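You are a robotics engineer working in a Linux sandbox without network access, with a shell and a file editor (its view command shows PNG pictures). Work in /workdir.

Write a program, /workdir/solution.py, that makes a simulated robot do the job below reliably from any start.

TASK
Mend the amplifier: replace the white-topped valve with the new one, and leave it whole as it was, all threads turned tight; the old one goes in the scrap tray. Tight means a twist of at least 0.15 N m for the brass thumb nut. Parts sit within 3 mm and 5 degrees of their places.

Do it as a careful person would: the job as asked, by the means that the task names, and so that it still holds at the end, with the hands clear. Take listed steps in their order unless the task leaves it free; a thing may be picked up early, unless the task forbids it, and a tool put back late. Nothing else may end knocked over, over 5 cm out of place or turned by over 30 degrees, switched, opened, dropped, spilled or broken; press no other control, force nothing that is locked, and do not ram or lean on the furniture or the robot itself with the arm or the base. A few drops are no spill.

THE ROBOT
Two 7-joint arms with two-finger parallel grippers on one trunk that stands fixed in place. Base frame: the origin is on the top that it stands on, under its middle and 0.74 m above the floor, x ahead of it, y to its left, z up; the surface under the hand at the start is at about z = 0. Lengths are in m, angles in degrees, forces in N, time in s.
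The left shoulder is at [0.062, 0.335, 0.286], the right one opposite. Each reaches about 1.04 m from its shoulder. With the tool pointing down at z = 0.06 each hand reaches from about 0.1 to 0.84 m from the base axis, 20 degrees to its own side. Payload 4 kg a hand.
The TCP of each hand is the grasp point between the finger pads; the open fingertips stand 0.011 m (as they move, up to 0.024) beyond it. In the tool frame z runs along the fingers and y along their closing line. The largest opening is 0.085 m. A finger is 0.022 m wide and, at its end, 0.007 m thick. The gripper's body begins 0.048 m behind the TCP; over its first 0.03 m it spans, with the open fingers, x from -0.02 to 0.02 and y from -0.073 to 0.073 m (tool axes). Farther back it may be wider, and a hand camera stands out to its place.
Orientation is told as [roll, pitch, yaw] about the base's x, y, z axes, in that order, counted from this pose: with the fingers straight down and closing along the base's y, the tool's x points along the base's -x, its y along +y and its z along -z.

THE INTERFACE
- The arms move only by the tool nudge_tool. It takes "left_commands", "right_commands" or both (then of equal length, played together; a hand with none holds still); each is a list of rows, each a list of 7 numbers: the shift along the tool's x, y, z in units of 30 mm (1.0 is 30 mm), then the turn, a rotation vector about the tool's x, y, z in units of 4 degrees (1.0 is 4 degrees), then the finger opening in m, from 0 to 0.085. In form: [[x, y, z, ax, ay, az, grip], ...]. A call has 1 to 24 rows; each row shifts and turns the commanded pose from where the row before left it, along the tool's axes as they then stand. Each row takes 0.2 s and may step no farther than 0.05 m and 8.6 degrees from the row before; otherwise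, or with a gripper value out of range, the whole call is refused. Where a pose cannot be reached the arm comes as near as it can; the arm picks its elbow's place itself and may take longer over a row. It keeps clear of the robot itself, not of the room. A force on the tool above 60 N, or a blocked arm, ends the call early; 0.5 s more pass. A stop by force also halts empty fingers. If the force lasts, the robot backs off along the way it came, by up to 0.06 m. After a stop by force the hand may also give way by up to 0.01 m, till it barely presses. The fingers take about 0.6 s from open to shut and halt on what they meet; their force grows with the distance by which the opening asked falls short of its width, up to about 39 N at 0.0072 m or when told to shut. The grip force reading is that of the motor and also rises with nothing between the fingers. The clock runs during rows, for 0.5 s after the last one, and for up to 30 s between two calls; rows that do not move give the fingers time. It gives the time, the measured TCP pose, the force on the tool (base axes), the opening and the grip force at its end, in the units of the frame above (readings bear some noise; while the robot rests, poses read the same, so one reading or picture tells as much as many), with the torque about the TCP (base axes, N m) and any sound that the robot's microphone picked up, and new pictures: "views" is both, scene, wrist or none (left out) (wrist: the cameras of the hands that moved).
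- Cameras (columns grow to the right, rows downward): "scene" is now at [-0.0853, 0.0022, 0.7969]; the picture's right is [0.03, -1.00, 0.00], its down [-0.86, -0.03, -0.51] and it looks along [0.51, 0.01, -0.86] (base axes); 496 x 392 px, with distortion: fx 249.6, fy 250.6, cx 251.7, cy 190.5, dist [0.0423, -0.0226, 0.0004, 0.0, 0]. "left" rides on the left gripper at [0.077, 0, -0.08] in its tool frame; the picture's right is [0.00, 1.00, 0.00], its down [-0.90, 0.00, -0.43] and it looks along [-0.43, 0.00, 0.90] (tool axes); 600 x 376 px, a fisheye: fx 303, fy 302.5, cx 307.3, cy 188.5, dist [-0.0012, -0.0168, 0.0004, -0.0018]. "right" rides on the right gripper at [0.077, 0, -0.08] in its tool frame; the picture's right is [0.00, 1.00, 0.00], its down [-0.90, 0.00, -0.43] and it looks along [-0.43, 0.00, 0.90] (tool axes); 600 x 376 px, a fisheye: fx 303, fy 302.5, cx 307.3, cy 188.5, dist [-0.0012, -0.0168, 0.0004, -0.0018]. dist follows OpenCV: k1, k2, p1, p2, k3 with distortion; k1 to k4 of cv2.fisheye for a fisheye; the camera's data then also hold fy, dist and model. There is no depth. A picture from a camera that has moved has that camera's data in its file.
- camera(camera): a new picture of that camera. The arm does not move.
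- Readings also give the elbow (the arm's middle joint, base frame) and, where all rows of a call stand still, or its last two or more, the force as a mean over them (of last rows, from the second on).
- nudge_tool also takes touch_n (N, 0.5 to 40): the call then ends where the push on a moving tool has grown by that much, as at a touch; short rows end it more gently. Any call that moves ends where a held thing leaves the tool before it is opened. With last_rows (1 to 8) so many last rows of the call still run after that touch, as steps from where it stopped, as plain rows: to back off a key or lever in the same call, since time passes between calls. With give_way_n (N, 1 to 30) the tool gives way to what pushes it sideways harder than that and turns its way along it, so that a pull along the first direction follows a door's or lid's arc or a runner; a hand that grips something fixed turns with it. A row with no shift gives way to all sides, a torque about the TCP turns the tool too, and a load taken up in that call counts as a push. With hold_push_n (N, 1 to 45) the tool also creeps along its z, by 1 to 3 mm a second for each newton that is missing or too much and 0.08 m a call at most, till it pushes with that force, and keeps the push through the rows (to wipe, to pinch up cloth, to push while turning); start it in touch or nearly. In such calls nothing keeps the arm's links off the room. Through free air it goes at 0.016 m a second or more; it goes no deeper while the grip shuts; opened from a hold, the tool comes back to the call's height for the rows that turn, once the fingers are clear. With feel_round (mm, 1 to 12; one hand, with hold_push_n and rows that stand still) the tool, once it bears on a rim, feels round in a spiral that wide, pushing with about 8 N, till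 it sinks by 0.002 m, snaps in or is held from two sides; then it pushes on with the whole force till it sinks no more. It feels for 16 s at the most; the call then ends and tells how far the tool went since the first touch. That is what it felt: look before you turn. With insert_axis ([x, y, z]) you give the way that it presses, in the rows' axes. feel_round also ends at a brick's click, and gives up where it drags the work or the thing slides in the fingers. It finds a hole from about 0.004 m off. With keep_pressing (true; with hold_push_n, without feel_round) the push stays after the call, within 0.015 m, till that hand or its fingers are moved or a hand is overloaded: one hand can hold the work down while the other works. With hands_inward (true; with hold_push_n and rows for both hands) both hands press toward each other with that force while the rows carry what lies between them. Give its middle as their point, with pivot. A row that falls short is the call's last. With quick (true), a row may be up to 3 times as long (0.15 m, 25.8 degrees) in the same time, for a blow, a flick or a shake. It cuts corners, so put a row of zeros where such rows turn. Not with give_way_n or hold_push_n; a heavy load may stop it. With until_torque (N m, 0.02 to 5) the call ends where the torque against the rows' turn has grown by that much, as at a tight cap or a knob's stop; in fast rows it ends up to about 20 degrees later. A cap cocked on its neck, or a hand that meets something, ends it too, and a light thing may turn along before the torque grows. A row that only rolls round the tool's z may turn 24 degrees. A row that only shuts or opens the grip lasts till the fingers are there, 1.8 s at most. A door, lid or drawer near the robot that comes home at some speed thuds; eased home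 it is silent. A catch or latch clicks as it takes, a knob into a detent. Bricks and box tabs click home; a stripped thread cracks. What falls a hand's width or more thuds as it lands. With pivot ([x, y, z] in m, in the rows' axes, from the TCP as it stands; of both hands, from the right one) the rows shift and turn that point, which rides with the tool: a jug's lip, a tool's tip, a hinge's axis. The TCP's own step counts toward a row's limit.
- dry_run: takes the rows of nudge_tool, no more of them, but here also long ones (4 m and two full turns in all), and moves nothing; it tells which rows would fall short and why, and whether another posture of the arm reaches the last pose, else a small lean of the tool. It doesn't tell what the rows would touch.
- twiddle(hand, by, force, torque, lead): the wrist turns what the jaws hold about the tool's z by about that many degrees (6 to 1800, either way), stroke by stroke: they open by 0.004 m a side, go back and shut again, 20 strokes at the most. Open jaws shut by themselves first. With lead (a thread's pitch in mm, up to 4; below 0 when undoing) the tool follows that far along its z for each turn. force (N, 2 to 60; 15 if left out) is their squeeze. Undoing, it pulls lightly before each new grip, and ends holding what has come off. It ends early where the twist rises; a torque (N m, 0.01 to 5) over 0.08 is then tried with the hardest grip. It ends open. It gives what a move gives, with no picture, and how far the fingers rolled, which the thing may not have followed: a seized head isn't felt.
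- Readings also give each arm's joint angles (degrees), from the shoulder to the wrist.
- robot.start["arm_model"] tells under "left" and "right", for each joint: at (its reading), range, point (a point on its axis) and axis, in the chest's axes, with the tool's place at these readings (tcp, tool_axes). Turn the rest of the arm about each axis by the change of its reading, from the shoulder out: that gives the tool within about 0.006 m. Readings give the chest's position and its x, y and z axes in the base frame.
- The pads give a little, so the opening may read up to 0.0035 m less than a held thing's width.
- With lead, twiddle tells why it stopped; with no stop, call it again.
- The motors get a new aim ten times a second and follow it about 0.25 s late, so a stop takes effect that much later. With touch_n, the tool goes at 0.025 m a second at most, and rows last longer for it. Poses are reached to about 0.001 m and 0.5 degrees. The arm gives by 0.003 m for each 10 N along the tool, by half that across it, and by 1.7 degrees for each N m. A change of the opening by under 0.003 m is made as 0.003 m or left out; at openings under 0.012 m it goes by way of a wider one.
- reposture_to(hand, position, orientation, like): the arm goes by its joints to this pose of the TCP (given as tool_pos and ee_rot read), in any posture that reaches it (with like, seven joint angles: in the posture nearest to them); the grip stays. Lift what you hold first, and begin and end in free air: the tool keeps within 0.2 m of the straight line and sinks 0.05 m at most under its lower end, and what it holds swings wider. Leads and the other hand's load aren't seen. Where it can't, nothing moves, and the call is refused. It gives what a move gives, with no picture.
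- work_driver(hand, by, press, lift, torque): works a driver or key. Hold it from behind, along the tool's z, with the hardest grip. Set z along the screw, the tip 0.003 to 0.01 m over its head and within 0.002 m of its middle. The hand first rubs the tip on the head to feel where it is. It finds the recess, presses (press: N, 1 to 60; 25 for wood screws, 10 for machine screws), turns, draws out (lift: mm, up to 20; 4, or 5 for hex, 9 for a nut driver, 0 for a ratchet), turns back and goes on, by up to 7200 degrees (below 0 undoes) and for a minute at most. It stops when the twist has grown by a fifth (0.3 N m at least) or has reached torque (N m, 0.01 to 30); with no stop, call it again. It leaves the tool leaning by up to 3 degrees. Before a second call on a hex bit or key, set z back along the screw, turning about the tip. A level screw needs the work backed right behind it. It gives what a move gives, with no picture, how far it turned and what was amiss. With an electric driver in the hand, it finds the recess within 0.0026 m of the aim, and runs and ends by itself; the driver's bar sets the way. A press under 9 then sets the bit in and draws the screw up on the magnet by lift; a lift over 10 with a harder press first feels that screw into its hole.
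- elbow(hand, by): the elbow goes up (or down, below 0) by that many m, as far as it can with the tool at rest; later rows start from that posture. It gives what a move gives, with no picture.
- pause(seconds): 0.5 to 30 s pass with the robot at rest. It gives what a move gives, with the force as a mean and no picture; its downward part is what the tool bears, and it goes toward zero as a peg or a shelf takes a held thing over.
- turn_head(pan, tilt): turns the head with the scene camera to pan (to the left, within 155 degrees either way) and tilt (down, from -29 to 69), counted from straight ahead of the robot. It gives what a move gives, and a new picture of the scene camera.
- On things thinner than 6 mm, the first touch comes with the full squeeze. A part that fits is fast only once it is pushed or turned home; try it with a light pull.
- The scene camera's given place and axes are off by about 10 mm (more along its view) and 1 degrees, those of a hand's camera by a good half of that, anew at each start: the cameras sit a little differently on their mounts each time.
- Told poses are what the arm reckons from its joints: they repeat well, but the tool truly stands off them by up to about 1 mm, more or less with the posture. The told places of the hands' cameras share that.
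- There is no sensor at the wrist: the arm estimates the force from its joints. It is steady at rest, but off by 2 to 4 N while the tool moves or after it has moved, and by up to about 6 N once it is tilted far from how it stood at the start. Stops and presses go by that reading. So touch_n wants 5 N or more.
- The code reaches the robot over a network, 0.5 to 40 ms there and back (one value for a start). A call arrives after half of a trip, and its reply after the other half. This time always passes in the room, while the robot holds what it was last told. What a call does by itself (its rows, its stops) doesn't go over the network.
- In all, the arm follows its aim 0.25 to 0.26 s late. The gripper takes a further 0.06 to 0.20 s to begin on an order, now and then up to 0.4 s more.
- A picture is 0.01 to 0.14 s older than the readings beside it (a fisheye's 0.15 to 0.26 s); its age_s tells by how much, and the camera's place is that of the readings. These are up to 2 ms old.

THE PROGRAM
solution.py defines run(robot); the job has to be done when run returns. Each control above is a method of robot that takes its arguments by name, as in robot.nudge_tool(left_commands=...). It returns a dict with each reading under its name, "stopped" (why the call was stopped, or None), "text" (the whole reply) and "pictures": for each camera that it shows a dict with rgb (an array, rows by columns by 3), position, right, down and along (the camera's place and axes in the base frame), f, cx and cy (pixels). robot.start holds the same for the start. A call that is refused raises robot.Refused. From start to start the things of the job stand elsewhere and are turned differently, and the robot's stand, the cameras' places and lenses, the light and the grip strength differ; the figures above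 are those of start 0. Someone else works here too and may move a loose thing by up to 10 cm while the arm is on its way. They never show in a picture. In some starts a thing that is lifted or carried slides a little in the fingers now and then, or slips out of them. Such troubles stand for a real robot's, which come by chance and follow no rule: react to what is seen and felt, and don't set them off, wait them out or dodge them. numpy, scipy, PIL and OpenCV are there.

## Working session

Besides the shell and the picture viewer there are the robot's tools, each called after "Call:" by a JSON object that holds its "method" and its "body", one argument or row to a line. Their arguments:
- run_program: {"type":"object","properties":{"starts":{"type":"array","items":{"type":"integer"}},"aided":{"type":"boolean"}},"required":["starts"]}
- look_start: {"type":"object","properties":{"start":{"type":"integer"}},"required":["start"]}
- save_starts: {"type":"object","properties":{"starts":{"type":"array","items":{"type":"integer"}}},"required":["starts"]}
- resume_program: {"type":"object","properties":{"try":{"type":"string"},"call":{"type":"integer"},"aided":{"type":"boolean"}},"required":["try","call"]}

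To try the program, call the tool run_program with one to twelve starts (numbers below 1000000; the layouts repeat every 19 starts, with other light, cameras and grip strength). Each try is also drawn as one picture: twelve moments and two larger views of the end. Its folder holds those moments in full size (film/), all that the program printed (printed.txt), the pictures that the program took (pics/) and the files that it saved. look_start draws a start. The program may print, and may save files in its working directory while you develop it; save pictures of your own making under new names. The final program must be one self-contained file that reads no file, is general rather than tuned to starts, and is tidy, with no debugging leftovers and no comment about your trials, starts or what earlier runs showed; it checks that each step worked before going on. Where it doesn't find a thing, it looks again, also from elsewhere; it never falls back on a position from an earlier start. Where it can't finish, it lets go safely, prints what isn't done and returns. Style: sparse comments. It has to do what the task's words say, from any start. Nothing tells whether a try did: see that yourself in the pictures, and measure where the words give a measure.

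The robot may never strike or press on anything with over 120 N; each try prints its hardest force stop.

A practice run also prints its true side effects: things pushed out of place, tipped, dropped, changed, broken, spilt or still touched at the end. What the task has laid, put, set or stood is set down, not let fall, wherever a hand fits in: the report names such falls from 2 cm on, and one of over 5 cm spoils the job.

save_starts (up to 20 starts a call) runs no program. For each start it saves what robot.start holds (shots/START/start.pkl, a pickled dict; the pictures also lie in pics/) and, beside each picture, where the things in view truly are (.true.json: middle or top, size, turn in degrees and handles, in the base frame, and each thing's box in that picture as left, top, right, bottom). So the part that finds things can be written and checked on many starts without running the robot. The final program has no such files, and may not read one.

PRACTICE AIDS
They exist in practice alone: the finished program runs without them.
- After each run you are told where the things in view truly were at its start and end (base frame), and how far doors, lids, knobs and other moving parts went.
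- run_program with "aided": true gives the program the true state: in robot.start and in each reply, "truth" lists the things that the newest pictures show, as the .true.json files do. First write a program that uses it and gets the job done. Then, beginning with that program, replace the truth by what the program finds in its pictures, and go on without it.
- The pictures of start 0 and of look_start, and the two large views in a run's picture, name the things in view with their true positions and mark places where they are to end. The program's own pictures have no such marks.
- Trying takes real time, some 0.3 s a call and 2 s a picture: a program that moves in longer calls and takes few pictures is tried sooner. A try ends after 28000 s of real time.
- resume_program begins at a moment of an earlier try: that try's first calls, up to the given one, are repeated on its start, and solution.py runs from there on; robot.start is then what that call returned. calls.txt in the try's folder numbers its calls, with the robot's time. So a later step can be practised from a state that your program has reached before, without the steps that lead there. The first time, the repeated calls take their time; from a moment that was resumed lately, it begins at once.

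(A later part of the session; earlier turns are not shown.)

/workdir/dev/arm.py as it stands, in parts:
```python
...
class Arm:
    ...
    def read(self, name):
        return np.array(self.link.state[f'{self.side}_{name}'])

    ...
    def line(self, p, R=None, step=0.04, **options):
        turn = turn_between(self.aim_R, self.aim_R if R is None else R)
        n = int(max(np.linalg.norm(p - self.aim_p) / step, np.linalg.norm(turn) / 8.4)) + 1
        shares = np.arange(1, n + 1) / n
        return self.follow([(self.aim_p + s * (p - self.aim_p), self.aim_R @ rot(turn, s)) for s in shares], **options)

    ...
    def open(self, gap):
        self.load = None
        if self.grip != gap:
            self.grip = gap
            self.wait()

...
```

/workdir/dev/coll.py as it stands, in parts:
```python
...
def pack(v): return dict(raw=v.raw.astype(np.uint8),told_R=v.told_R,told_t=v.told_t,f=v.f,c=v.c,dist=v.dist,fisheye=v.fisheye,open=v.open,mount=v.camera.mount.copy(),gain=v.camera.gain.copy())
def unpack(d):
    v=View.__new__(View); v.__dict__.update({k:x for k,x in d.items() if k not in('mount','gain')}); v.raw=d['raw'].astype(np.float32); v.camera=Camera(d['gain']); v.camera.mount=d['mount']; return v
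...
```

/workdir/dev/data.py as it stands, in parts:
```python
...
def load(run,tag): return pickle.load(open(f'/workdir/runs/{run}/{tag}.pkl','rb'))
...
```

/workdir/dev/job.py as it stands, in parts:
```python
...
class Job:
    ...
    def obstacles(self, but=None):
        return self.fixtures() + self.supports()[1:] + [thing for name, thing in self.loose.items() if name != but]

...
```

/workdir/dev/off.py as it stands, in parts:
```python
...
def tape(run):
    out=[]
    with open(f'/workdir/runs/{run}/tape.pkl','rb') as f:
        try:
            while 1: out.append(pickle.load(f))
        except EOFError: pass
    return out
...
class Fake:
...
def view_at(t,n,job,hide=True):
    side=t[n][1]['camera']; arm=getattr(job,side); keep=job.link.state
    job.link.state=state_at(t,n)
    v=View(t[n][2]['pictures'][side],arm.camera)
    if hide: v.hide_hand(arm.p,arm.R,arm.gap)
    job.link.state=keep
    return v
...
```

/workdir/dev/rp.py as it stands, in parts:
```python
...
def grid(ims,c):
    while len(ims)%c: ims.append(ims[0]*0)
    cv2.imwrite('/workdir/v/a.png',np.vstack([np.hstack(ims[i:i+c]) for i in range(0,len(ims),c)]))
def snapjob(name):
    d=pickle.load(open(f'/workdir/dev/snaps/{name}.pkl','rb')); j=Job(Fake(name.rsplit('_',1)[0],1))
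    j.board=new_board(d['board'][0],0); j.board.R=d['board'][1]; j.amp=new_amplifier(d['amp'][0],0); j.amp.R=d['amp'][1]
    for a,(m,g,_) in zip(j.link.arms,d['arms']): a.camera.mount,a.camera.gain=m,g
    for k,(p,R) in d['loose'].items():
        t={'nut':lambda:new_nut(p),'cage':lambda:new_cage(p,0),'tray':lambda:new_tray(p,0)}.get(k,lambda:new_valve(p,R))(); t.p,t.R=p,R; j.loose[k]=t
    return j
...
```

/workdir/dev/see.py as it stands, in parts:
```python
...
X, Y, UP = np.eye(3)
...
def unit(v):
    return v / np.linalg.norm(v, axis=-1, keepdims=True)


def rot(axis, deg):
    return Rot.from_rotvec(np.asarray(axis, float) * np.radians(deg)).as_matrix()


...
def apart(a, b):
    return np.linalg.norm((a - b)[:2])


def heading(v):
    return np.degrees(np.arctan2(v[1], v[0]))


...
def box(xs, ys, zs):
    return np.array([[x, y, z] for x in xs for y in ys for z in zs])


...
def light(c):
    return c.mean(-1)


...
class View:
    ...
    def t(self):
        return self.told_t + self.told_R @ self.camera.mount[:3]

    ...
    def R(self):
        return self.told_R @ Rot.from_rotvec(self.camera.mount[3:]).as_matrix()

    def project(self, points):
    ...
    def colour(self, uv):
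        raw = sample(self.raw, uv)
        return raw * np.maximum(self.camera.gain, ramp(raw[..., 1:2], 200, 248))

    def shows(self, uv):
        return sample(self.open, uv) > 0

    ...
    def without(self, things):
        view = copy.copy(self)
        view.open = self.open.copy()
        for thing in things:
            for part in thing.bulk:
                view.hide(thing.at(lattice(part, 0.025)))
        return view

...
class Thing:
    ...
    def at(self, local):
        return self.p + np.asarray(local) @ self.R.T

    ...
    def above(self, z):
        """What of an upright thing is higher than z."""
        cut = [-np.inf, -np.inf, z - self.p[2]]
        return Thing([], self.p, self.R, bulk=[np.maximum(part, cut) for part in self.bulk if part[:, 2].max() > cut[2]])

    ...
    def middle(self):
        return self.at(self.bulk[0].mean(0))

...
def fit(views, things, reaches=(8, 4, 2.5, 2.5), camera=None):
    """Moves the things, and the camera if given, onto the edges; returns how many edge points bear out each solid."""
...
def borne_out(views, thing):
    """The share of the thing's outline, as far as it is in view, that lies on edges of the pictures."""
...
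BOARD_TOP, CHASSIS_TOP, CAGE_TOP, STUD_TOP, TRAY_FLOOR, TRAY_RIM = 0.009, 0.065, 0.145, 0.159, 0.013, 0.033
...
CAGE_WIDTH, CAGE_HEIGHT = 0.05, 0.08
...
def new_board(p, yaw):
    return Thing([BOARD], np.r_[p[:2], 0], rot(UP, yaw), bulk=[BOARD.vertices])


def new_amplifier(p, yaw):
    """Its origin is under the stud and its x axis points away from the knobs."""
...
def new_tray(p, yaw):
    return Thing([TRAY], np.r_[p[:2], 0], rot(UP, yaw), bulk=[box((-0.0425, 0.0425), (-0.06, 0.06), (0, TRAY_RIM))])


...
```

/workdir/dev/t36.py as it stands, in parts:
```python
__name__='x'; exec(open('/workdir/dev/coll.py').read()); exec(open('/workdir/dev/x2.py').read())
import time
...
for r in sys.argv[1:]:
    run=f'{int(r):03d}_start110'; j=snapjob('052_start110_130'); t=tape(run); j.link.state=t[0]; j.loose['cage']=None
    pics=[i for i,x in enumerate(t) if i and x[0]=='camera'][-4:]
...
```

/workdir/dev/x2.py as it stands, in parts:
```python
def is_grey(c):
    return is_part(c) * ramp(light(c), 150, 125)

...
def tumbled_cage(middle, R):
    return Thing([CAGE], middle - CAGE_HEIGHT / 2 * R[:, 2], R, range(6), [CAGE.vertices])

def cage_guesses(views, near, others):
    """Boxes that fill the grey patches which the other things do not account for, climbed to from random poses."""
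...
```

View /workdir/v/a.png

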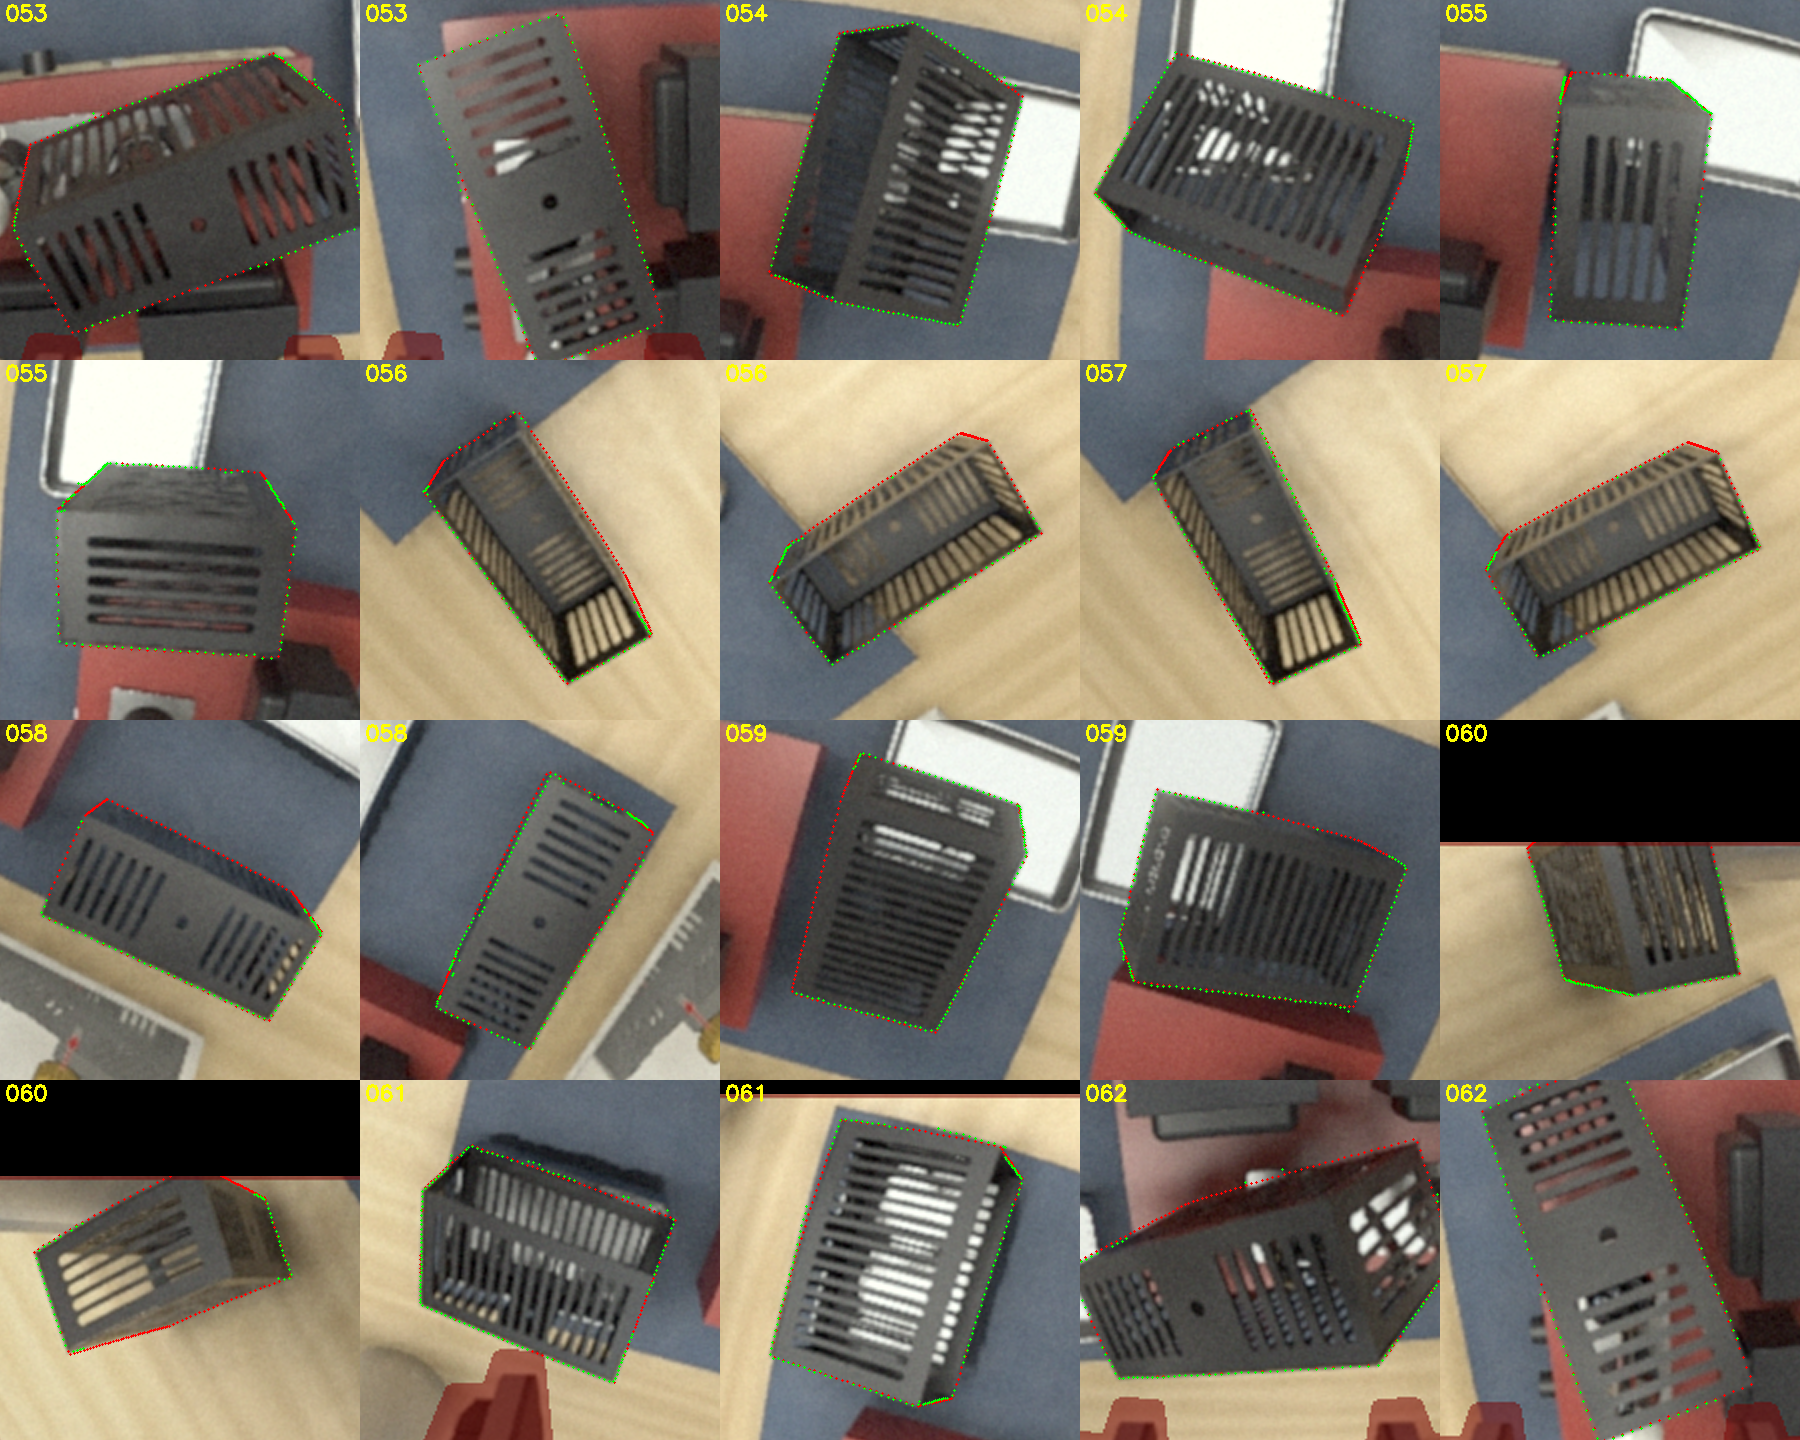

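```bash
cd /workdir; cat > dev/t37.py <<'E'
__name__='x'; exec(open('/workdir/dev/coll.py').read()); exec(open('/workdir/dev/x2.py').read())
ims=[]; keep={}
for r in (53,54,55,56,57,58,59,60,61,62):
    run=f'{int(r):03d}_start110'; j=snapjob('052_start110_130'); t=tape(run); j.link.state=t[0]; j.loose['cage']=None
    pics=[i for i,x in enumerate(t) if i and x[0]=='camera'][-4:]
    tr=[x for n in pics for x in t[n][2]['truth'] if 'cage' in x['name']][0]
    views=[view_at(t,n,j) for n in pics]
    G=cage_guesses(views,np.array(tr['centre']),j.obstacles('cage'))
    for g in G: fit(views,[g],(5,3,2.5))
    c=max(G,key=lambda g:borne_out(views,g))
    if abs(tr['tilt']-90)>5 and (c.R[2,2]>0)!=(tr['tilt']<90): c=tumbled_cage(c.middle,c.R@rot(X,180))
    keep[r]=([pack(v) for v in views],c.middle,c.R)
    half=np.array([0.025,0.059,0.04])
    cos,k,s,v=max(((s*c.R[:,k]@unit(v.t-c.middle-s*half[k]*c.R[:,k]),k,s,v) for k in range(3) for s in(1,-1) for v in views),key=lambda o:o[0])
    a,b=[i for i in range(3) if i!=k]
    u=np.arange(-0.07,0.0701,0.0004); P=np.zeros((len(u),len(u),3)); P[...,k]=s*half[k]; P[...,a]=u[None]; P[...,b]=-u[:,None]
    im=np.clip(v.colour(v.project(c.middle+P@c.R.T))*1.6,0,255).astype(np.uint8)[...,::-1].copy()
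    for q in range(0,351,25): cv2.line(im,(0,q),(8,q),(0,255,0)); cv2.line(im,(q,0),(q,8),(0,255,0))
    cv2.putText(im,f'{r} {"xyz"[k]} {cos:.2f}',(15,30),0,0.7,(0,255,255),2); ims.append(im)
grid(ims,5); pickle.dump(keep,open('/workdir/dev/data/drops.pkl','wb'))
E
python dev/t37.py
```

```text
(no output)
```

View /workdir/v/a.png

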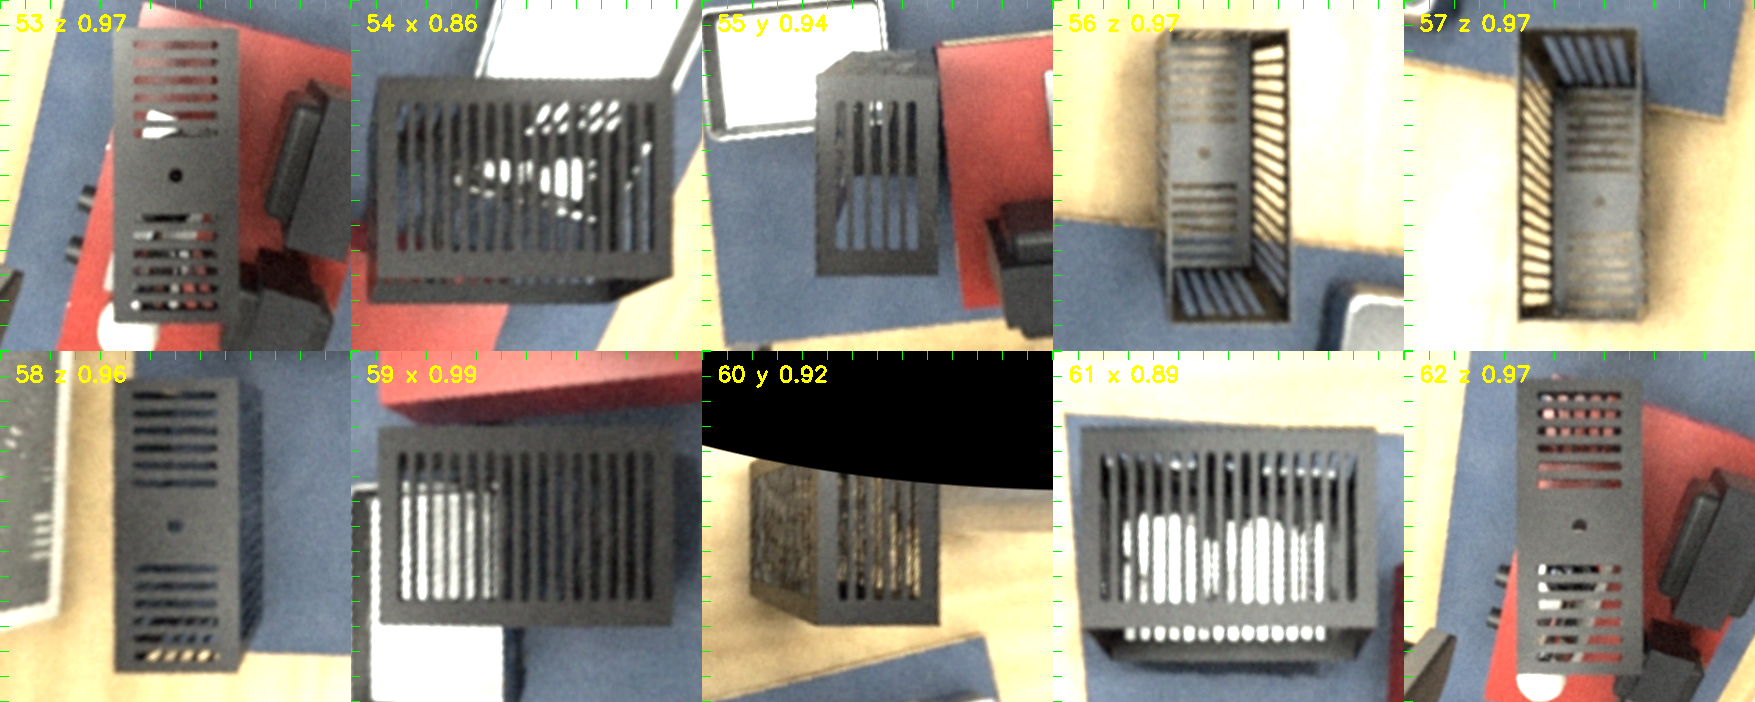

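```bash
cd /workdir; cat >> dev/x2.py <<'E'

SLOTS = np.outer((-1, 1), 0.016 + 0.0072 * np.arange(6)).ravel()

def top_evidence(views, cage):
    """How much its upper face looks like the top, which has slots to both sides of a plain middle."""
    def striped(view, points):
        uv = view.project(cage.at(points[:, None] + np.outer((-0.0036, 0, 0.0036), Y)))
        return np.mean(np.abs(light(view.colour(uv)) @ [0.5, -1, 0.5])) + 2

    slots = box((-0.01, 0, 0.01), SLOTS, (CAGE_HEIGHT,))
    plain = np.vstack([box((-0.021, 0.021), SLOTS, (CAGE_HEIGHT,)), box((-0.014, -0.008, 0.008, 0.014), np.linspace(-0.008, 0.008, 6), (CAGE_HEIGHT,))])
    facing = [(view, unit(view.t - cage.at(CAGE_HEIGHT * UP)) @ cage.R[:, 2]) for view in views]
    print('   ',[(round(cos,2),round(striped(v,slots),1),round(striped(v,plain),1)) for v,cos in facing if cos>0])
    return sum(cos * (np.log(striped(view, slots) / striped(view, plain)) - 0.7) for view, cos in facing if cos > 0)
E
cat > dev/t38.py <<'E'
__name__='x'; exec(open('/workdir/dev/coll.py').read()); exec(open('/workdir/dev/x2.py').read())
np.set_printoptions(legacy='1.25')
for r,(vs,m,R) in pickle.load(open('/workdir/dev/data/drops.pkl','rb')).items():
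    views=[unpack(v) for v in vs]
    print(r,R[:,2],[round(top_evidence(views,tumbled_cage(m,R@rot(X,a))),2) for a in (0,180)])
D=sum((pickle.load(open(f'/workdir/dev/data/{k}.pkl','rb')) for k in 'ab'),[])
n116=0
for d in D:
    if d['kind'] not in('cage','amp'): continue
    if d['run'].endswith('116'):
        n116+=1
        if n116>9: continue
    if d['kind']=='amp' and d['run'][-3:] not in ('113','119','120','110'): continue
    views=[unpack(v) for v in d['views']]
    j=Job(Fake(d['run'],1)); j.amp=new_amplifier(*d['amp'])
    if d['kind']=='cage':
        j.board=new_board(*d['board']); j.loose={'tray':new_tray(d['loose']['tray'][0],heading(d['loose']['tray'][1][:,0]))}; near=d['near']
    else: j.board=new_board(j.amp.at([0.024,0,0]),0); near=j.amp.p; j.loose={'tray':new_tray(j.amp.at([-0.036,0.205,0]),0)}
    j.loose['cage']=None
    G=cage_guesses(views,near,j.obstacles('cage'))
    for g in G: fit(views,[g],(5,3,2.5))
    c=max(G,key=lambda g:borne_out(views,g)); tr=d['true']
    if c.R[2,2]<0: c=tumbled_cage(c.middle,c.R@rot(X,180))
    _p=print; print=lambda *a:None; ev=[round(top_evidence(views,tumbled_cage(c.middle,c.R@rot(X,a))),2) for a in (0,180)]; print=_p
    print(d['run'],d['n'],d['kind'],f"off {apart(near,np.array(tr['centre'])):.2f}",tr['tilt'],'|',((c.middle-tr['centre'])*1000).round(1),np.degrees(np.arccos(abs(c.R[2,2]))).round(1),round(borne_out(views,c),2),ev)
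E
python dev/t38.py
```

```text
    [(0.85, 44.4, 3.9), (0.87, 21.5, 3.5), (0.95, 55.5, 3.5), (0.97, 29.2, 3.7)]
    []
53 [0.104  0.1328 0.9857] [5.71, 0]
    []
    [(0.67, 18.3, 19.6), (0.59, 6.1, 6.0), (0.32, 8.8, 11.5), (0.23, 4.2, 5.6)]
54 [ 0.2798  0.7883 -0.548 ] [0, -1.45]
    [(0.11, 2.7, 2.6)]
    [(0.19, 3.2, 3.0)]
55 [-0.9947 -0.1027 -0.0007] [-0.07, -0.13]
    []
    [(0.94, 32.7, 34.1), (0.94, 14.7, 13.0), (0.97, 15.1, 20.7), (0.97, 16.0, 21.2)]
56 [-0.0055 -0.0668 -0.9978] [0, -3.18]
    []
    [(0.94, 31.6, 26.3), (0.94, 13.2, 10.6), (0.97, 8.6, 23.8), (0.97, 16.3, 25.9)]
57 [-0.0013 -0.0626 -0.998 ] [0, -3.73]
    [(0.96, 58.0, 3.7), (0.96, 29.9, 3.6), (0.95, 55.1, 3.7), (0.96, 30.1, 3.7)]
    []
58 [-0.0057 -0.0022  1.    ] [6.57, 0]
    [(0.13, 3.7, 4.4)]
    [(0.11, 6.3, 4.1)]
59 [ 0.0036 -1.      0.001 ] [-0.11, -0.03]
    []
    [(0.05, 4.6, 4.2), (0.34, 5.4, 3.4), (0.21, 3.6, 3.2)]
60 [-0.9721  0.2344  0.0009] [0, -0.23]
    []
    [(0.4, 24.5, 22.1), (0.59, 29.4, 16.1), (0.1, 5.6, 4.3), (0.29, 20.1, 45.0)]
61 [-0.9625 -0.0553 -0.2656] [0, -0.78]
    [(0.49, 22.2, 3.6), (0.68, 19.9, 3.7), (0.75, 23.9, 3.9), (0.97, 26.4, 3.9)]
    []
62 [-0.052   0.5239  0.8502] [3.22, 0]
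052_start110 122 amp off 0.00 0 | [-186.7  134.1   66.7] 88.0 0.47 [0, -0.52]
052_start110 295 amp off 0.23 0 | [-299.6  -62.7  118.6] 89.2 0.45 [-0.48, 0]
052_start110 301 cage off 0.00 0 | [-1.2  0.   1.4] 1.4 0.69 [2.96, 0]
052_start110 330 amp off 0.00 0 | [-198.8  159.1   66.7] 83.7 0.45 [-0.12, 0]
052_start111 317 cage off 0.00 0 | [-0.3 -1.3  1.8] 1.0 0.82 [3.17, 0]
052_start112 344 cage off 0.00 0 | [0.5 0.  1. ] 0.5 0.76 [3.03, 0]
052_start113 124 amp off 0.00 0 | [-208.2  187.5   49.9] 72.5 0.59 [0, -0.09]
052_start113 144 amp off 0.00 9 | [-0.7  0.   1.6] 8.6 0.64 [2.07, 0]
052_start113 163 amp off 0.00 7 | [-0.2  0.3  1.8] 7.0 0.65 [2.42, 0]
052_start113 356 amp off 0.23 0 | [-316.4    5.   119.6] 31.2 0.57 [0, -0.0]
052_start113 362 cage off 0.00 0 | [ 1.2 -0.4  1. ] 3.0 0.73 [3.71, 0]
052_start113 378 amp off 0.19 0 | [-3.2 -0.  15.7] 64.3 0.53 [0, -0.14]
052_start113 384 cage off 0.07 0 | [-2.  -0.   1.2] 1.0 0.64 [4.05, 0]
052_start113 390 cage off 0.00 0 | [0.5 1.3 0.8] 3.1 0.5 [3.67, 0]
052_start113 403 amp off 0.19 0 | [ -0.3  23.7 -14. ] 73.1 0.4 [0, -0.22]
052_start113 409 cage off 0.01 0 | [-0.4  2.8 -0.5] 4.1 0.44 [3.58, 0]
052_start113 415 cage off 0.08 0 | [-3.4 -0.   1.8] 5.0 0.68 [3.57, 0]
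052_start113 421 cage off 0.02 0 | [-5.5  0.4  2.1] 8.6 0.57 [3.53, 0]
052_start113 427 cage off 0.05 0 | [-1.1 -0.1  1.3] 0.2 0.64 [4.17, 0]
052_start113 457 amp off 0.00 0 | [-223.3  206.1   55. ] 30.7 0.47 [0, -0.0]
052_start114 328 cage off 0.00 0 | [-0.2  5.9 -7. ] 70.4 0.73 [-0.08, 0]
052_start115 155 cage off 0.00 0 | [0.3 0.8 1.8] 0.7 0.73 [3.54, 0]
052_start115 355 cage off 0.00 0 | [-1.9  0.6  1.6] 2.9 0.45 [3.41, 0]
052_start115 361 cage off 0.05 0 | [1.6 0.6 1.1] 3.0 0.66 [3.29, 0]
052_start116 127 cage off 0.20 0 | [-243.2   18.3   46.5] 72.3 0.44 [0, -0.09]
052_start116 133 cage off 0.20 0 | [-255.4  180.7   11.5] 81.8 0.36 [-0.61, 0]
052_start116 139 cage off 0.12 0 | [-323.7  198.4   39.4] 73.0 0.56 [0, -0.1]
052_start116 145 cage off 0.22 0 | [-145.4   19.4   50.6] 79.8 0.58 [0, -0.28]
052_start116 151 cage off 0.22 0 | [-140.7  233.4   64.8] 73.2 0.62 [-0.07, 0]
052_start116 157 cage off 0.36 0 | [-168.3 -362.6   51.6] 87.6 0.05 [0, 0]
052_start116 165 cage off 0.36 0 | [-207.2  411.7   68.4] 30.1 0.33 [0, -0.01]
052_start116 171 cage off 0.02 0 | [-173.8  139.4   55.4] 82.6 0.41 [0, -0.19]
052_start117 331 cage off 0.00 0 | [ 0.2 -1.5  1.9] 0.3 0.55 [3.09, 0]
052_start118 320 cage off 0.00 0 | [-0.5 -0.4  1.6] 0.0 0.72 [3.15, 0]
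052_start119 125 amp off 0.00 0 | [ 3.9  0.2 15.7] 7.3 0.38 [-1.25, 0]
052_start119 144 amp off 0.00 7 | [0.2 0.8 2.3] 6.5 0.54 [2.51, 0]
052_start120 119 amp off 0.00 0 | [  53.2 -210.   -41. ] 79.2 0.26 [0, -0.21]
052_start120 138 amp off 0.00 12 | [-8.1 -0.4  0.1] 89.0 0.24 [0, 0]
052_start120 154 amp off 0.01 19 | [  62.  -211.7  -70.6] 73.1 0.15 [-0.1, -0.04]
052_start120 170 amp off 0.01 19 | [  72.4 -199.6  -76.6] 58.7 0.22 [-0.32, 0]
052_start120 186 amp off 0.01 18 | [  59.3 -206.3 -107.2] 41.7 0.16 [-0.26, 0]
052_start120 203 amp off 0.01 19 | [  59.5 -224.5  -86.2] 73.2 0.17 [-0.03, -0.1]
052_start121 334 cage off 0.00 0 | [0.3 0.5 1.7] 0.8 0.75 [2.9, 0]
```

```bash
cd /workdir; cat > dev/t39.py <<'E'
__name__='x'; exec(open('/workdir/dev/coll.py').read()); exec(open('/workdir/dev/x2.py').read())
D=sum((pickle.load(open(f'/workdir/dev/data/{k}.pkl','rb')) for k in 'ab'),[]); ims=[]
for d in D:
    if (d['run'][-3:],d['n']) not in (('120',138),('110',122),('114',328)): continue
    views=[unpack(v) for v in d['views']]
    j=Job(Fake(d['run'],1)); j.amp=new_amplifier(*d['amp'])
    j.board=new_board(j.amp.at([0.024,0,0]),0); near=j.amp.p; j.loose={'tray':new_tray(j.amp.at([-0.036,0.205,0]),0),'cage':None}
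    for view in views:
        col=view.colour(np.indices(view.open.shape[::-1]).T); grey=is_grey(col)
        g=view.open*(grey*view.without(j.obstacles('cage')).open+grey-1)
        ims+= [np.clip(col,0,255).astype(np.uint8)[::1,::1,::-1].copy(), cv2.cvtColor(((g+1)*127).astype(np.uint8),cv2.COLOR_GRAY2BGR)]
    print(view.camera.gain)
grid([cv2.resize(i,None,fx=0.75,fy=0.75) for i in ims],4)
E
python dev/t39.py
```

```text
[1.007  1.0169 0.9584]
[0.9993 1.0086 0.9757]
[0.9058 0.967  0.9697]
```

View /workdir/v/a.png

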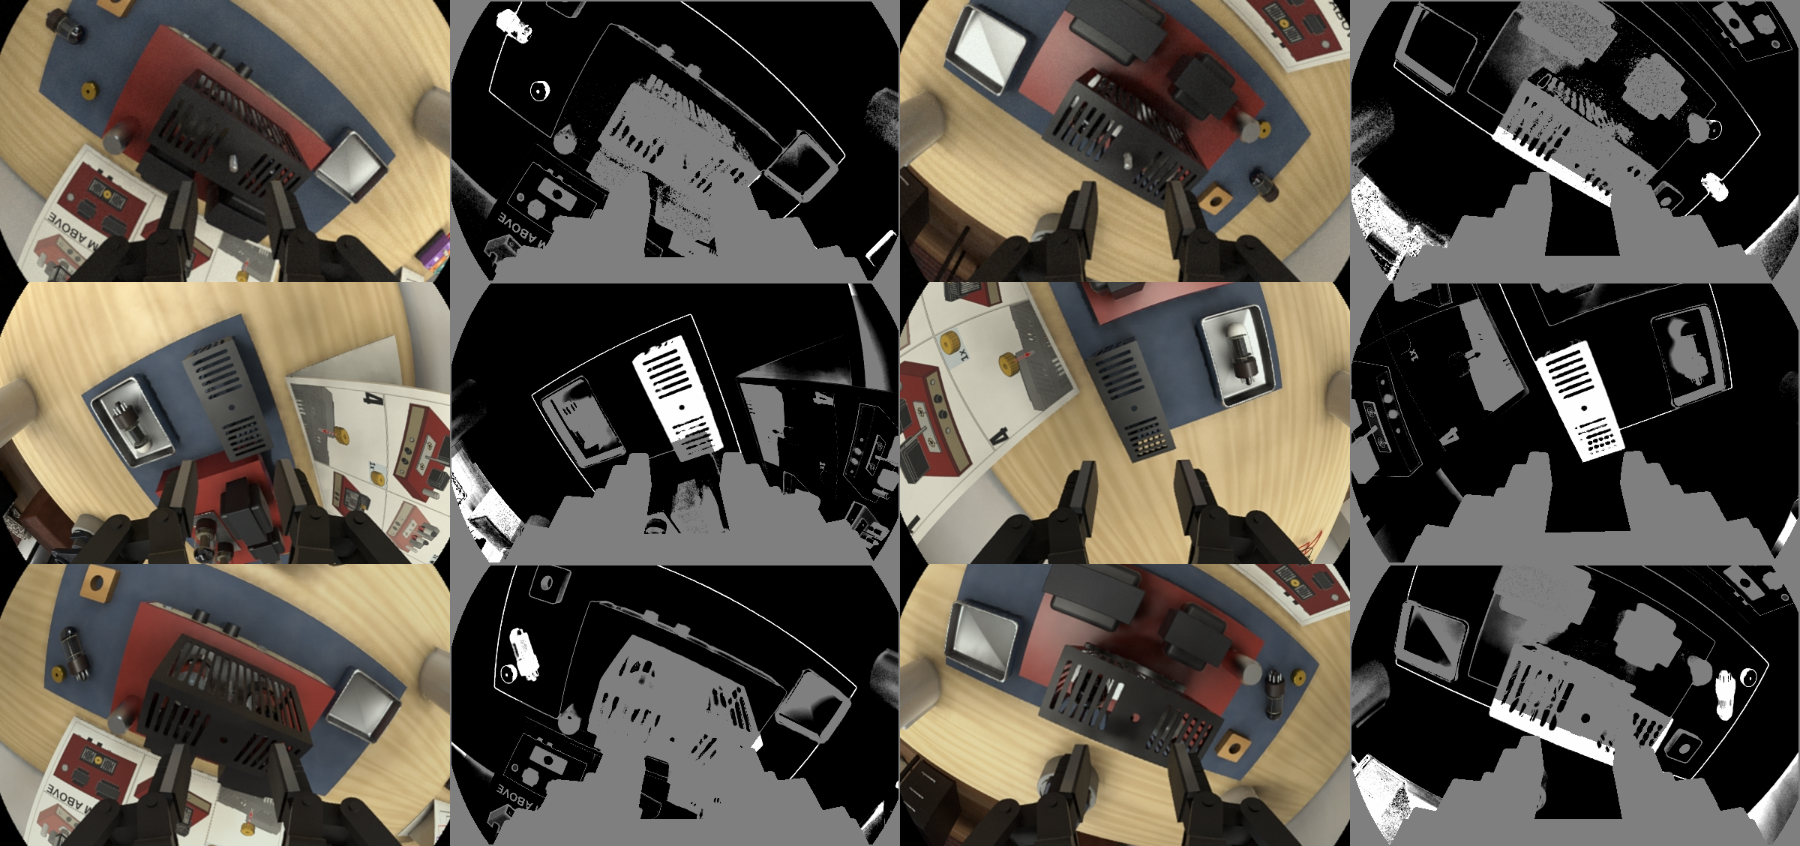

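```bash
cd /workdir; python - <<'E'
s=open('dev/x2.py').read(); s=s[:s.index('\nSLOTS')]
s+='''
Face = namedtuple('Face', 'normal across slots plain')
SLOT_PITCH = 0.0072
TOP_SLOTS = np.outer((-1, 1), 0.016 + SLOT_PITCH * np.arange(6)).ravel()
TOP = Face(UP, Y, box((-0.01, 0, 0.01), TOP_SLOTS, (CAGE_HEIGHT,)), box((-0.014, -0.008, 0.008, 0.014), np.linspace(-0.008, 0.008, 6), (CAGE_HEIGHT,)))
FACES = [TOP, TOP._replace(normal=-UP)] + [
    Face(side * normal, across, *(side * normal * half + np.outer(np.repeat(SLOT_PITCH * np.arange(-n, n + 1), len(zs)), across) + np.outer(np.tile(zs, 2 * n + 1), UP) for zs in ((0.02, 0.04, 0.06), (0.005, 0.075))))
    for normal, across, half, n in ((X, Y, 0.025, 7), (Y, X, 0.059, 2)) for side in (1, -1)]

def slotting(view, cage, face):
    """How squarely the view has that face, and by what factor it is more striped where it has slots than where it is plain."""
    def stripes(points):
        uv = view.project(cage.at(points[:, None] + np.outer((-0.5, 0, 0.5), SLOT_PITCH * face.across)))
        return np.mean(np.abs(light(view.colour(uv)) @ [0.5, -1, 0.5]) * view.shows(uv).all(1)) + 2

    facing = unit(view.t - cage.at(face.slots.mean(0))) @ cage.R @ face.normal
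    return max(facing, 0), np.log(stripes(face.slots) / stripes(face.plain))

def top_evidence(views, cage):
    return sum(facing * (excess - 0.7) for facing, excess in (slotting(view, cage, TOP) for view in views))

def slotted(views, cage):
    return max(np.prod(slotting(view, cage, face)) for view in views for face in FACES)
'''
open('dev/x2.py','w').write(s)
E
cat > dev/t38.py <<'E'
__name__='x'; exec(open('/workdir/dev/coll.py').read()); exec(open('/workdir/dev/x2.py').read())
np.set_printoptions(legacy='1.25')
def find(views,near,j):
    others=[t.above(CHASSIS_TOP) if t is j.amp else t for t in j.obstacles('cage')]
    G=cage_guesses(views,near,others)
    for g in G: fit(views,[g],(5,3,2.5))
    G=[max((tumbled_cage(c.middle,c.R@rot(X,a)) for a in (0,180)),key=lambda c:top_evidence(views,c)) for c in G]
    return max(G,key=lambda g:borne_out(views,g)+0.2*slotted(views,g))
def rep(tag,views,c,tr): print(tag,tr['tilt'],'|',((c.middle-tr['centre'])*1000).round(1),np.degrees(np.arccos(c.R[2,2])).round(1),'share',round(borne_out(views,c),2),'slotted',round(slotted(views,c),2),'top',round(top_evidence(views,c),2))
for r,(vs,m,R) in pickle.load(open('/workdir/dev/data/drops.pkl','rb')).items():
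    views=[unpack(v) for v in vs]; j=snapjob('052_start110_130'); j.loose['cage']=None
    for vv in (views,views[::2],views[1::2]): rep((r,len(vv)),vv,find(vv,m,j),dict(centre=m,tilt=np.degrees(np.arccos(R[2,2])).round(1)))
D=sum((pickle.load(open(f'/workdir/dev/data/{k}.pkl','rb')) for k in 'ab'),[])
n116=0
for d in D:
    if d['kind'] not in('cage','amp'): continue
    if d['run'].endswith('116'):
        n116+=1
        if n116>9: continue
    if d['kind']=='amp' and d['run'][-3:] not in ('113','119','120','110'): continue
    views=[unpack(v) for v in d['views']]
    j=Job(Fake(d['run'],1)); j.amp=new_amplifier(*d['amp'])
    if d['kind']=='cage':
        j.board=new_board(*d['board']); j.loose={'tray':new_tray(d['loose']['tray'][0],heading(d['loose']['tray'][1][:,0]))}; near=d['near']
    else: j.board=new_board(j.amp.at([0.024,0,0]),0); near=j.amp.p; j.loose={'tray':new_tray(j.amp.at([-0.036,0.205,0]),0)}
    j.loose['cage']=None; tr=d['true']
    rep(f"{d['run'][-3:]} {d['n']} {d['kind']} off {apart(near,np.array(tr['centre'])):.2f}",views,find(views,near,j),tr)
E
python dev/t38.py
```

```text
(53, 4) 9.7 | [ 0. -0. -0.] 9.7 share 0.67 slotted 2.62 top 5.86
(53, 2) 9.7 | [-0.  -0.  -0.3] 9.1 share 0.62 slotted 2.6 top 3.39
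(53, 2) 9.7 | [-0.   0.   0.5] 10.1 share 0.71 slotted 2.01 top 2.22
(54, 4) 123.2 | [ 0. -0. -0.] 123.2 share 0.8 slotted 1.78 top 0.0
(54, 2) 123.2 | [-0.1  0.1 -0.3] 123.1 share 0.75 slotted 1.2 top 0.0
(54, 2) 123.2 | [-0.  -0.1  0.1] 123.3 share 0.84 slotted 1.79 top 0.0
(55, 4) 90.0 | [-0. -0.  0.] 90.0 share 0.66 slotted 2.66 top -0.07
(55, 2) 90.0 | [-0.4  0.4 -0.6] 90.2 share 0.5 slotted 2.41 top 0.0
(55, 2) 90.0 | [ 0.   0.  -0.1] 90.0 share 0.81 slotted 2.16 top 0.0
(56, 4) 176.2 | [ 0. -0.  0.] 176.1 share 0.52 slotted 1.63 top 0.0
(56, 2) 176.2 | [-0.1  0.2 -0.2] 176.5 share 0.59 slotted 1.45 top 0.0
(56, 2) 176.2 | [ 1.5 -1.3  1.7] 171.4 share 0.48 slotted 1.4 top 0.0
(57, 4) 176.4 | [ 0.  0. -0.] 176.4 share 0.59 slotted 1.48 top 0.0
(57, 2) 176.4 | [-1.3  0.4 -1.4] 177.3 share 0.62 slotted 1.3 top 0.0
(57, 2) 176.4 | [ 0.2 -0.1  0.3] 175.6 share 0.6 slotted 1.27 top 0.0
(58, 4) 0.4 | [-0.  0. -0.] 0.3 share 0.63 slotted 2.7 top 6.59
(58, 2) 0.4 | [-1.8  1.1 -0.6] 3.0 share 0.79 slotted 2.73 top 3.96
(58, 2) 0.4 | [ 9.1  0.7 -1.7] 14.2 share 0.76 slotted 2.06 top 2.61
(59, 4) 89.9 | [-0. -0. -0.] 90.1 share 0.7 slotted 1.98 top -0.01
(59, 2) 89.9 | [ 0.3  0.  -0. ] 90.0 share 0.68 slotted 1.95 top 0.0
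(59, 2) 89.9 | [-0.  -0.   0.2] 90.0 share 0.72 slotted 1.51 top 0.0
(60, 4) 89.9 | [-0. -0. -0.] 90.0 share 0.69 slotted 2.54 top 0.0
(60, 2) 89.9 | [ -3.4   9.  -62. ] 75.0 share 0.63 slotted 0.85 top -0.01
(60, 2) 89.9 | [-0.1 -0.2 -0.1] 90.0 share 0.59 slotted 2.5 top 0.0
(61, 4) 105.4 | [-0. -0. -0.] 105.4 share 0.73 slotted 2.58 top 0.0
(61, 2) 105.4 | [-191.3 -195.7  102.7] 84.6 share 0.47 slotted 0.0 top 0.0
(61, 2) 105.4 | [-0.3  0.   0. ] 106.7 share 0.75 slotted 2.36 top 0.0
(62, 4) 31.8 | [ 0. -0.  0.] 31.8 share 0.67 slotted 1.8 top 3.15
(62, 2) 31.8 | [ 11.2  46.9 -63.8] 117.4 share 0.36 slotted 0.59 top 0.0
(62, 2) 31.8 | [-5.  -2.2  0.5] 35.2 share 0.63 slotted 1.97 top 1.99
110 122 amp off 0.00 0 | [0.5 0.3 1.9] 2.9 share 0.38 slotted 0.76 top 0.2
110 295 amp off 0.23 0 | [-295.   -63.5  120.9] 90.1 share 0.46 slotted 0.05 top 0.0
110 301 cage off 0.00 0 | [ 0.4 -0.   1.5] 1.5 share 0.63 slotted 2.32 top 3.06
110 330 amp off 0.00 0 | [-6.5  0.6 22.6] 146.4 share 0.37 slotted 0.74 top 0.0
111 317 cage off 0.00 0 | [-0.3 -1.3  1.7] 1.0 share 0.82 slotted 2.4 top 3.18
112 344 cage off 0.00 0 | [0.5 0.  1. ] 0.5 share 0.76 slotted 2.15 top 2.96
113 124 amp off 0.00 0 | [0.3 1.4 4. ] 3.9 share 0.38 slotted 1.56 top 0.68
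113 144 amp off 0.00 9 | [-0.7  0.   1.7] 8.7 share 0.63 slotted 2.11 top 2.57
113 163 amp off 0.00 7 | [-0.2  0.3  1.8] 7.0 share 0.64 slotted 2.36 top 2.79
113 356 amp off 0.23 0 | [-318.6   -6.2  101.8] 72.3 share 0.55 slotted 1.39 top 0.0
113 362 cage off 0.00 0 | [ 0.  -0.5  1. ] 1.1 share 0.73 slotted 2.68 top 3.72
113 378 amp off 0.19 0 | [-3.   2.7  9.7] 64.2 share 0.52 slotted -0.0 top 0.0
113 384 cage off 0.07 0 | [-2.  -0.   1.3] 1.0 share 0.64 slotted 3.03 top 4.07
113 390 cage off 0.00 0 | [0.5 1.3 0.8] 3.1 share 0.5 slotted 2.57 top 3.72
113 403 amp off 0.19 0 | [ -0.7  23.2 -13.5] 72.9 share 0.41 slotted 0.79 top 0.0
113 409 cage off 0.01 0 | [-0.4  0.1  1.3] 0.9 share 0.4 slotted 2.86 top 3.75
113 415 cage off 0.08 0 | [-1.8 -0.   1.2] 2.2 share 0.66 slotted 3.0 top 3.55
113 421 cage off 0.02 0 | [-4.9  0.5  1.9] 7.2 share 0.62 slotted 2.98 top 3.61
113 427 cage off 0.05 0 | [-1.1 -0.1  1.3] 0.2 share 0.64 slotted 2.99 top 4.26
113 457 amp off 0.00 0 | [-0.4  0.3  1.5] 0.3 share 0.52 slotted 0.86 top 0.12
114 328 cage off 0.00 0 | [-0.1  0.3  1.6] 0.3 share 0.75 slotted 2.67 top 3.89
115 155 cage off 0.00 0 | [0.3 0.8 1.8] 0.7 share 0.73 slotted 2.44 top 3.49
115 355 cage off 0.00 0 | [-1.9  0.6  1.6] 3.0 share 0.45 slotted 2.51 top 3.42
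115 361 cage off 0.05 0 | [-0.9  0.5  1.9] 1.4 share 0.65 slotted 2.78 top 3.41
116 127 cage off 0.20 0 | [  38.6 -101.5   11.8] 20.4 share 0.3 slotted 1.2 top 0.34
116 133 cage off 0.20 0 | [-249.3  186.7   13.2] 91.2 share 0.31 slotted 0.63 top 0.0
116 139 cage off 0.12 0 | [-336.6  209.5   28.9] 72.1 share 0.48 slotted 0.69 top 0.0
116 145 cage off 0.22 0 | [-115.1    5.8   66.7] 79.8 share 0.48 slotted 0.0 top 0.0
116 151 cage off 0.22 0 | [-133.8  204.7   67.7] 113.2 share 0.63 slotted 0.4 top 0.0
116 157 cage off 0.36 0 | [ 124.7 -207.5   35.4] 153.4 share 0.17 slotted 0.0 top 0.0
116 165 cage off 0.36 0 | [-218.7  414.8   58.7] 149.0 share 0.3 slotted 1.33 top 0.0
116 171 cage off 0.02 0 | [ -4.9  93.1 -97.5] 72.1 share 0.18 slotted 1.86 top 0.0
117 331 cage off 0.00 0 | [ 0.2 -1.5  1.9] 0.3 share 0.55 slotted 2.37 top 3.16
118 320 cage off 0.00 0 | [-0.4 -0.4  1.6] 0.1 share 0.74 slotted 2.31 top 3.18
119 125 amp off 0.00 0 | [0.2 2.  1.8] 177.0 share 0.45 slotted 0.28 top 0.0
119 144 amp off 0.00 7 | [0.2 0.8 2.3] 6.5 share 0.54 slotted 2.15 top 2.14
120 119 amp off 0.00 0 | [-12.3   4.   13.7] 21.9 share 0.22 slotted 1.81 top 0.54
120 138 amp off 0.00 12 | [ 0.1 -0.1  1.5] 11.7 share 0.6 slotted 2.21 top 2.3
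120 154 amp off 0.01 19 | [ 0.  -0.1  1.4] 18.5 share 0.69 slotted 2.7 top 3.03
120 170 amp off 0.01 19 | [9.9 1.5 6.6] 122.9 share 0.28 slotted 1.12 top 0.0
120 186 amp off 0.01 18 | [-0.3 -0.1  1.5] 18.7 share 0.63 slotted 2.55 top 2.9
120 203 amp off 0.01 19 | [-0.1 -0.1  1.7] 19.0 share 0.77 slotted 2.61 top 2.98
121 334 cage off 0.00 0 | [0.3 0.5 1.7] 0.6 share 0.75 slotted 2.26 top 2.91
```

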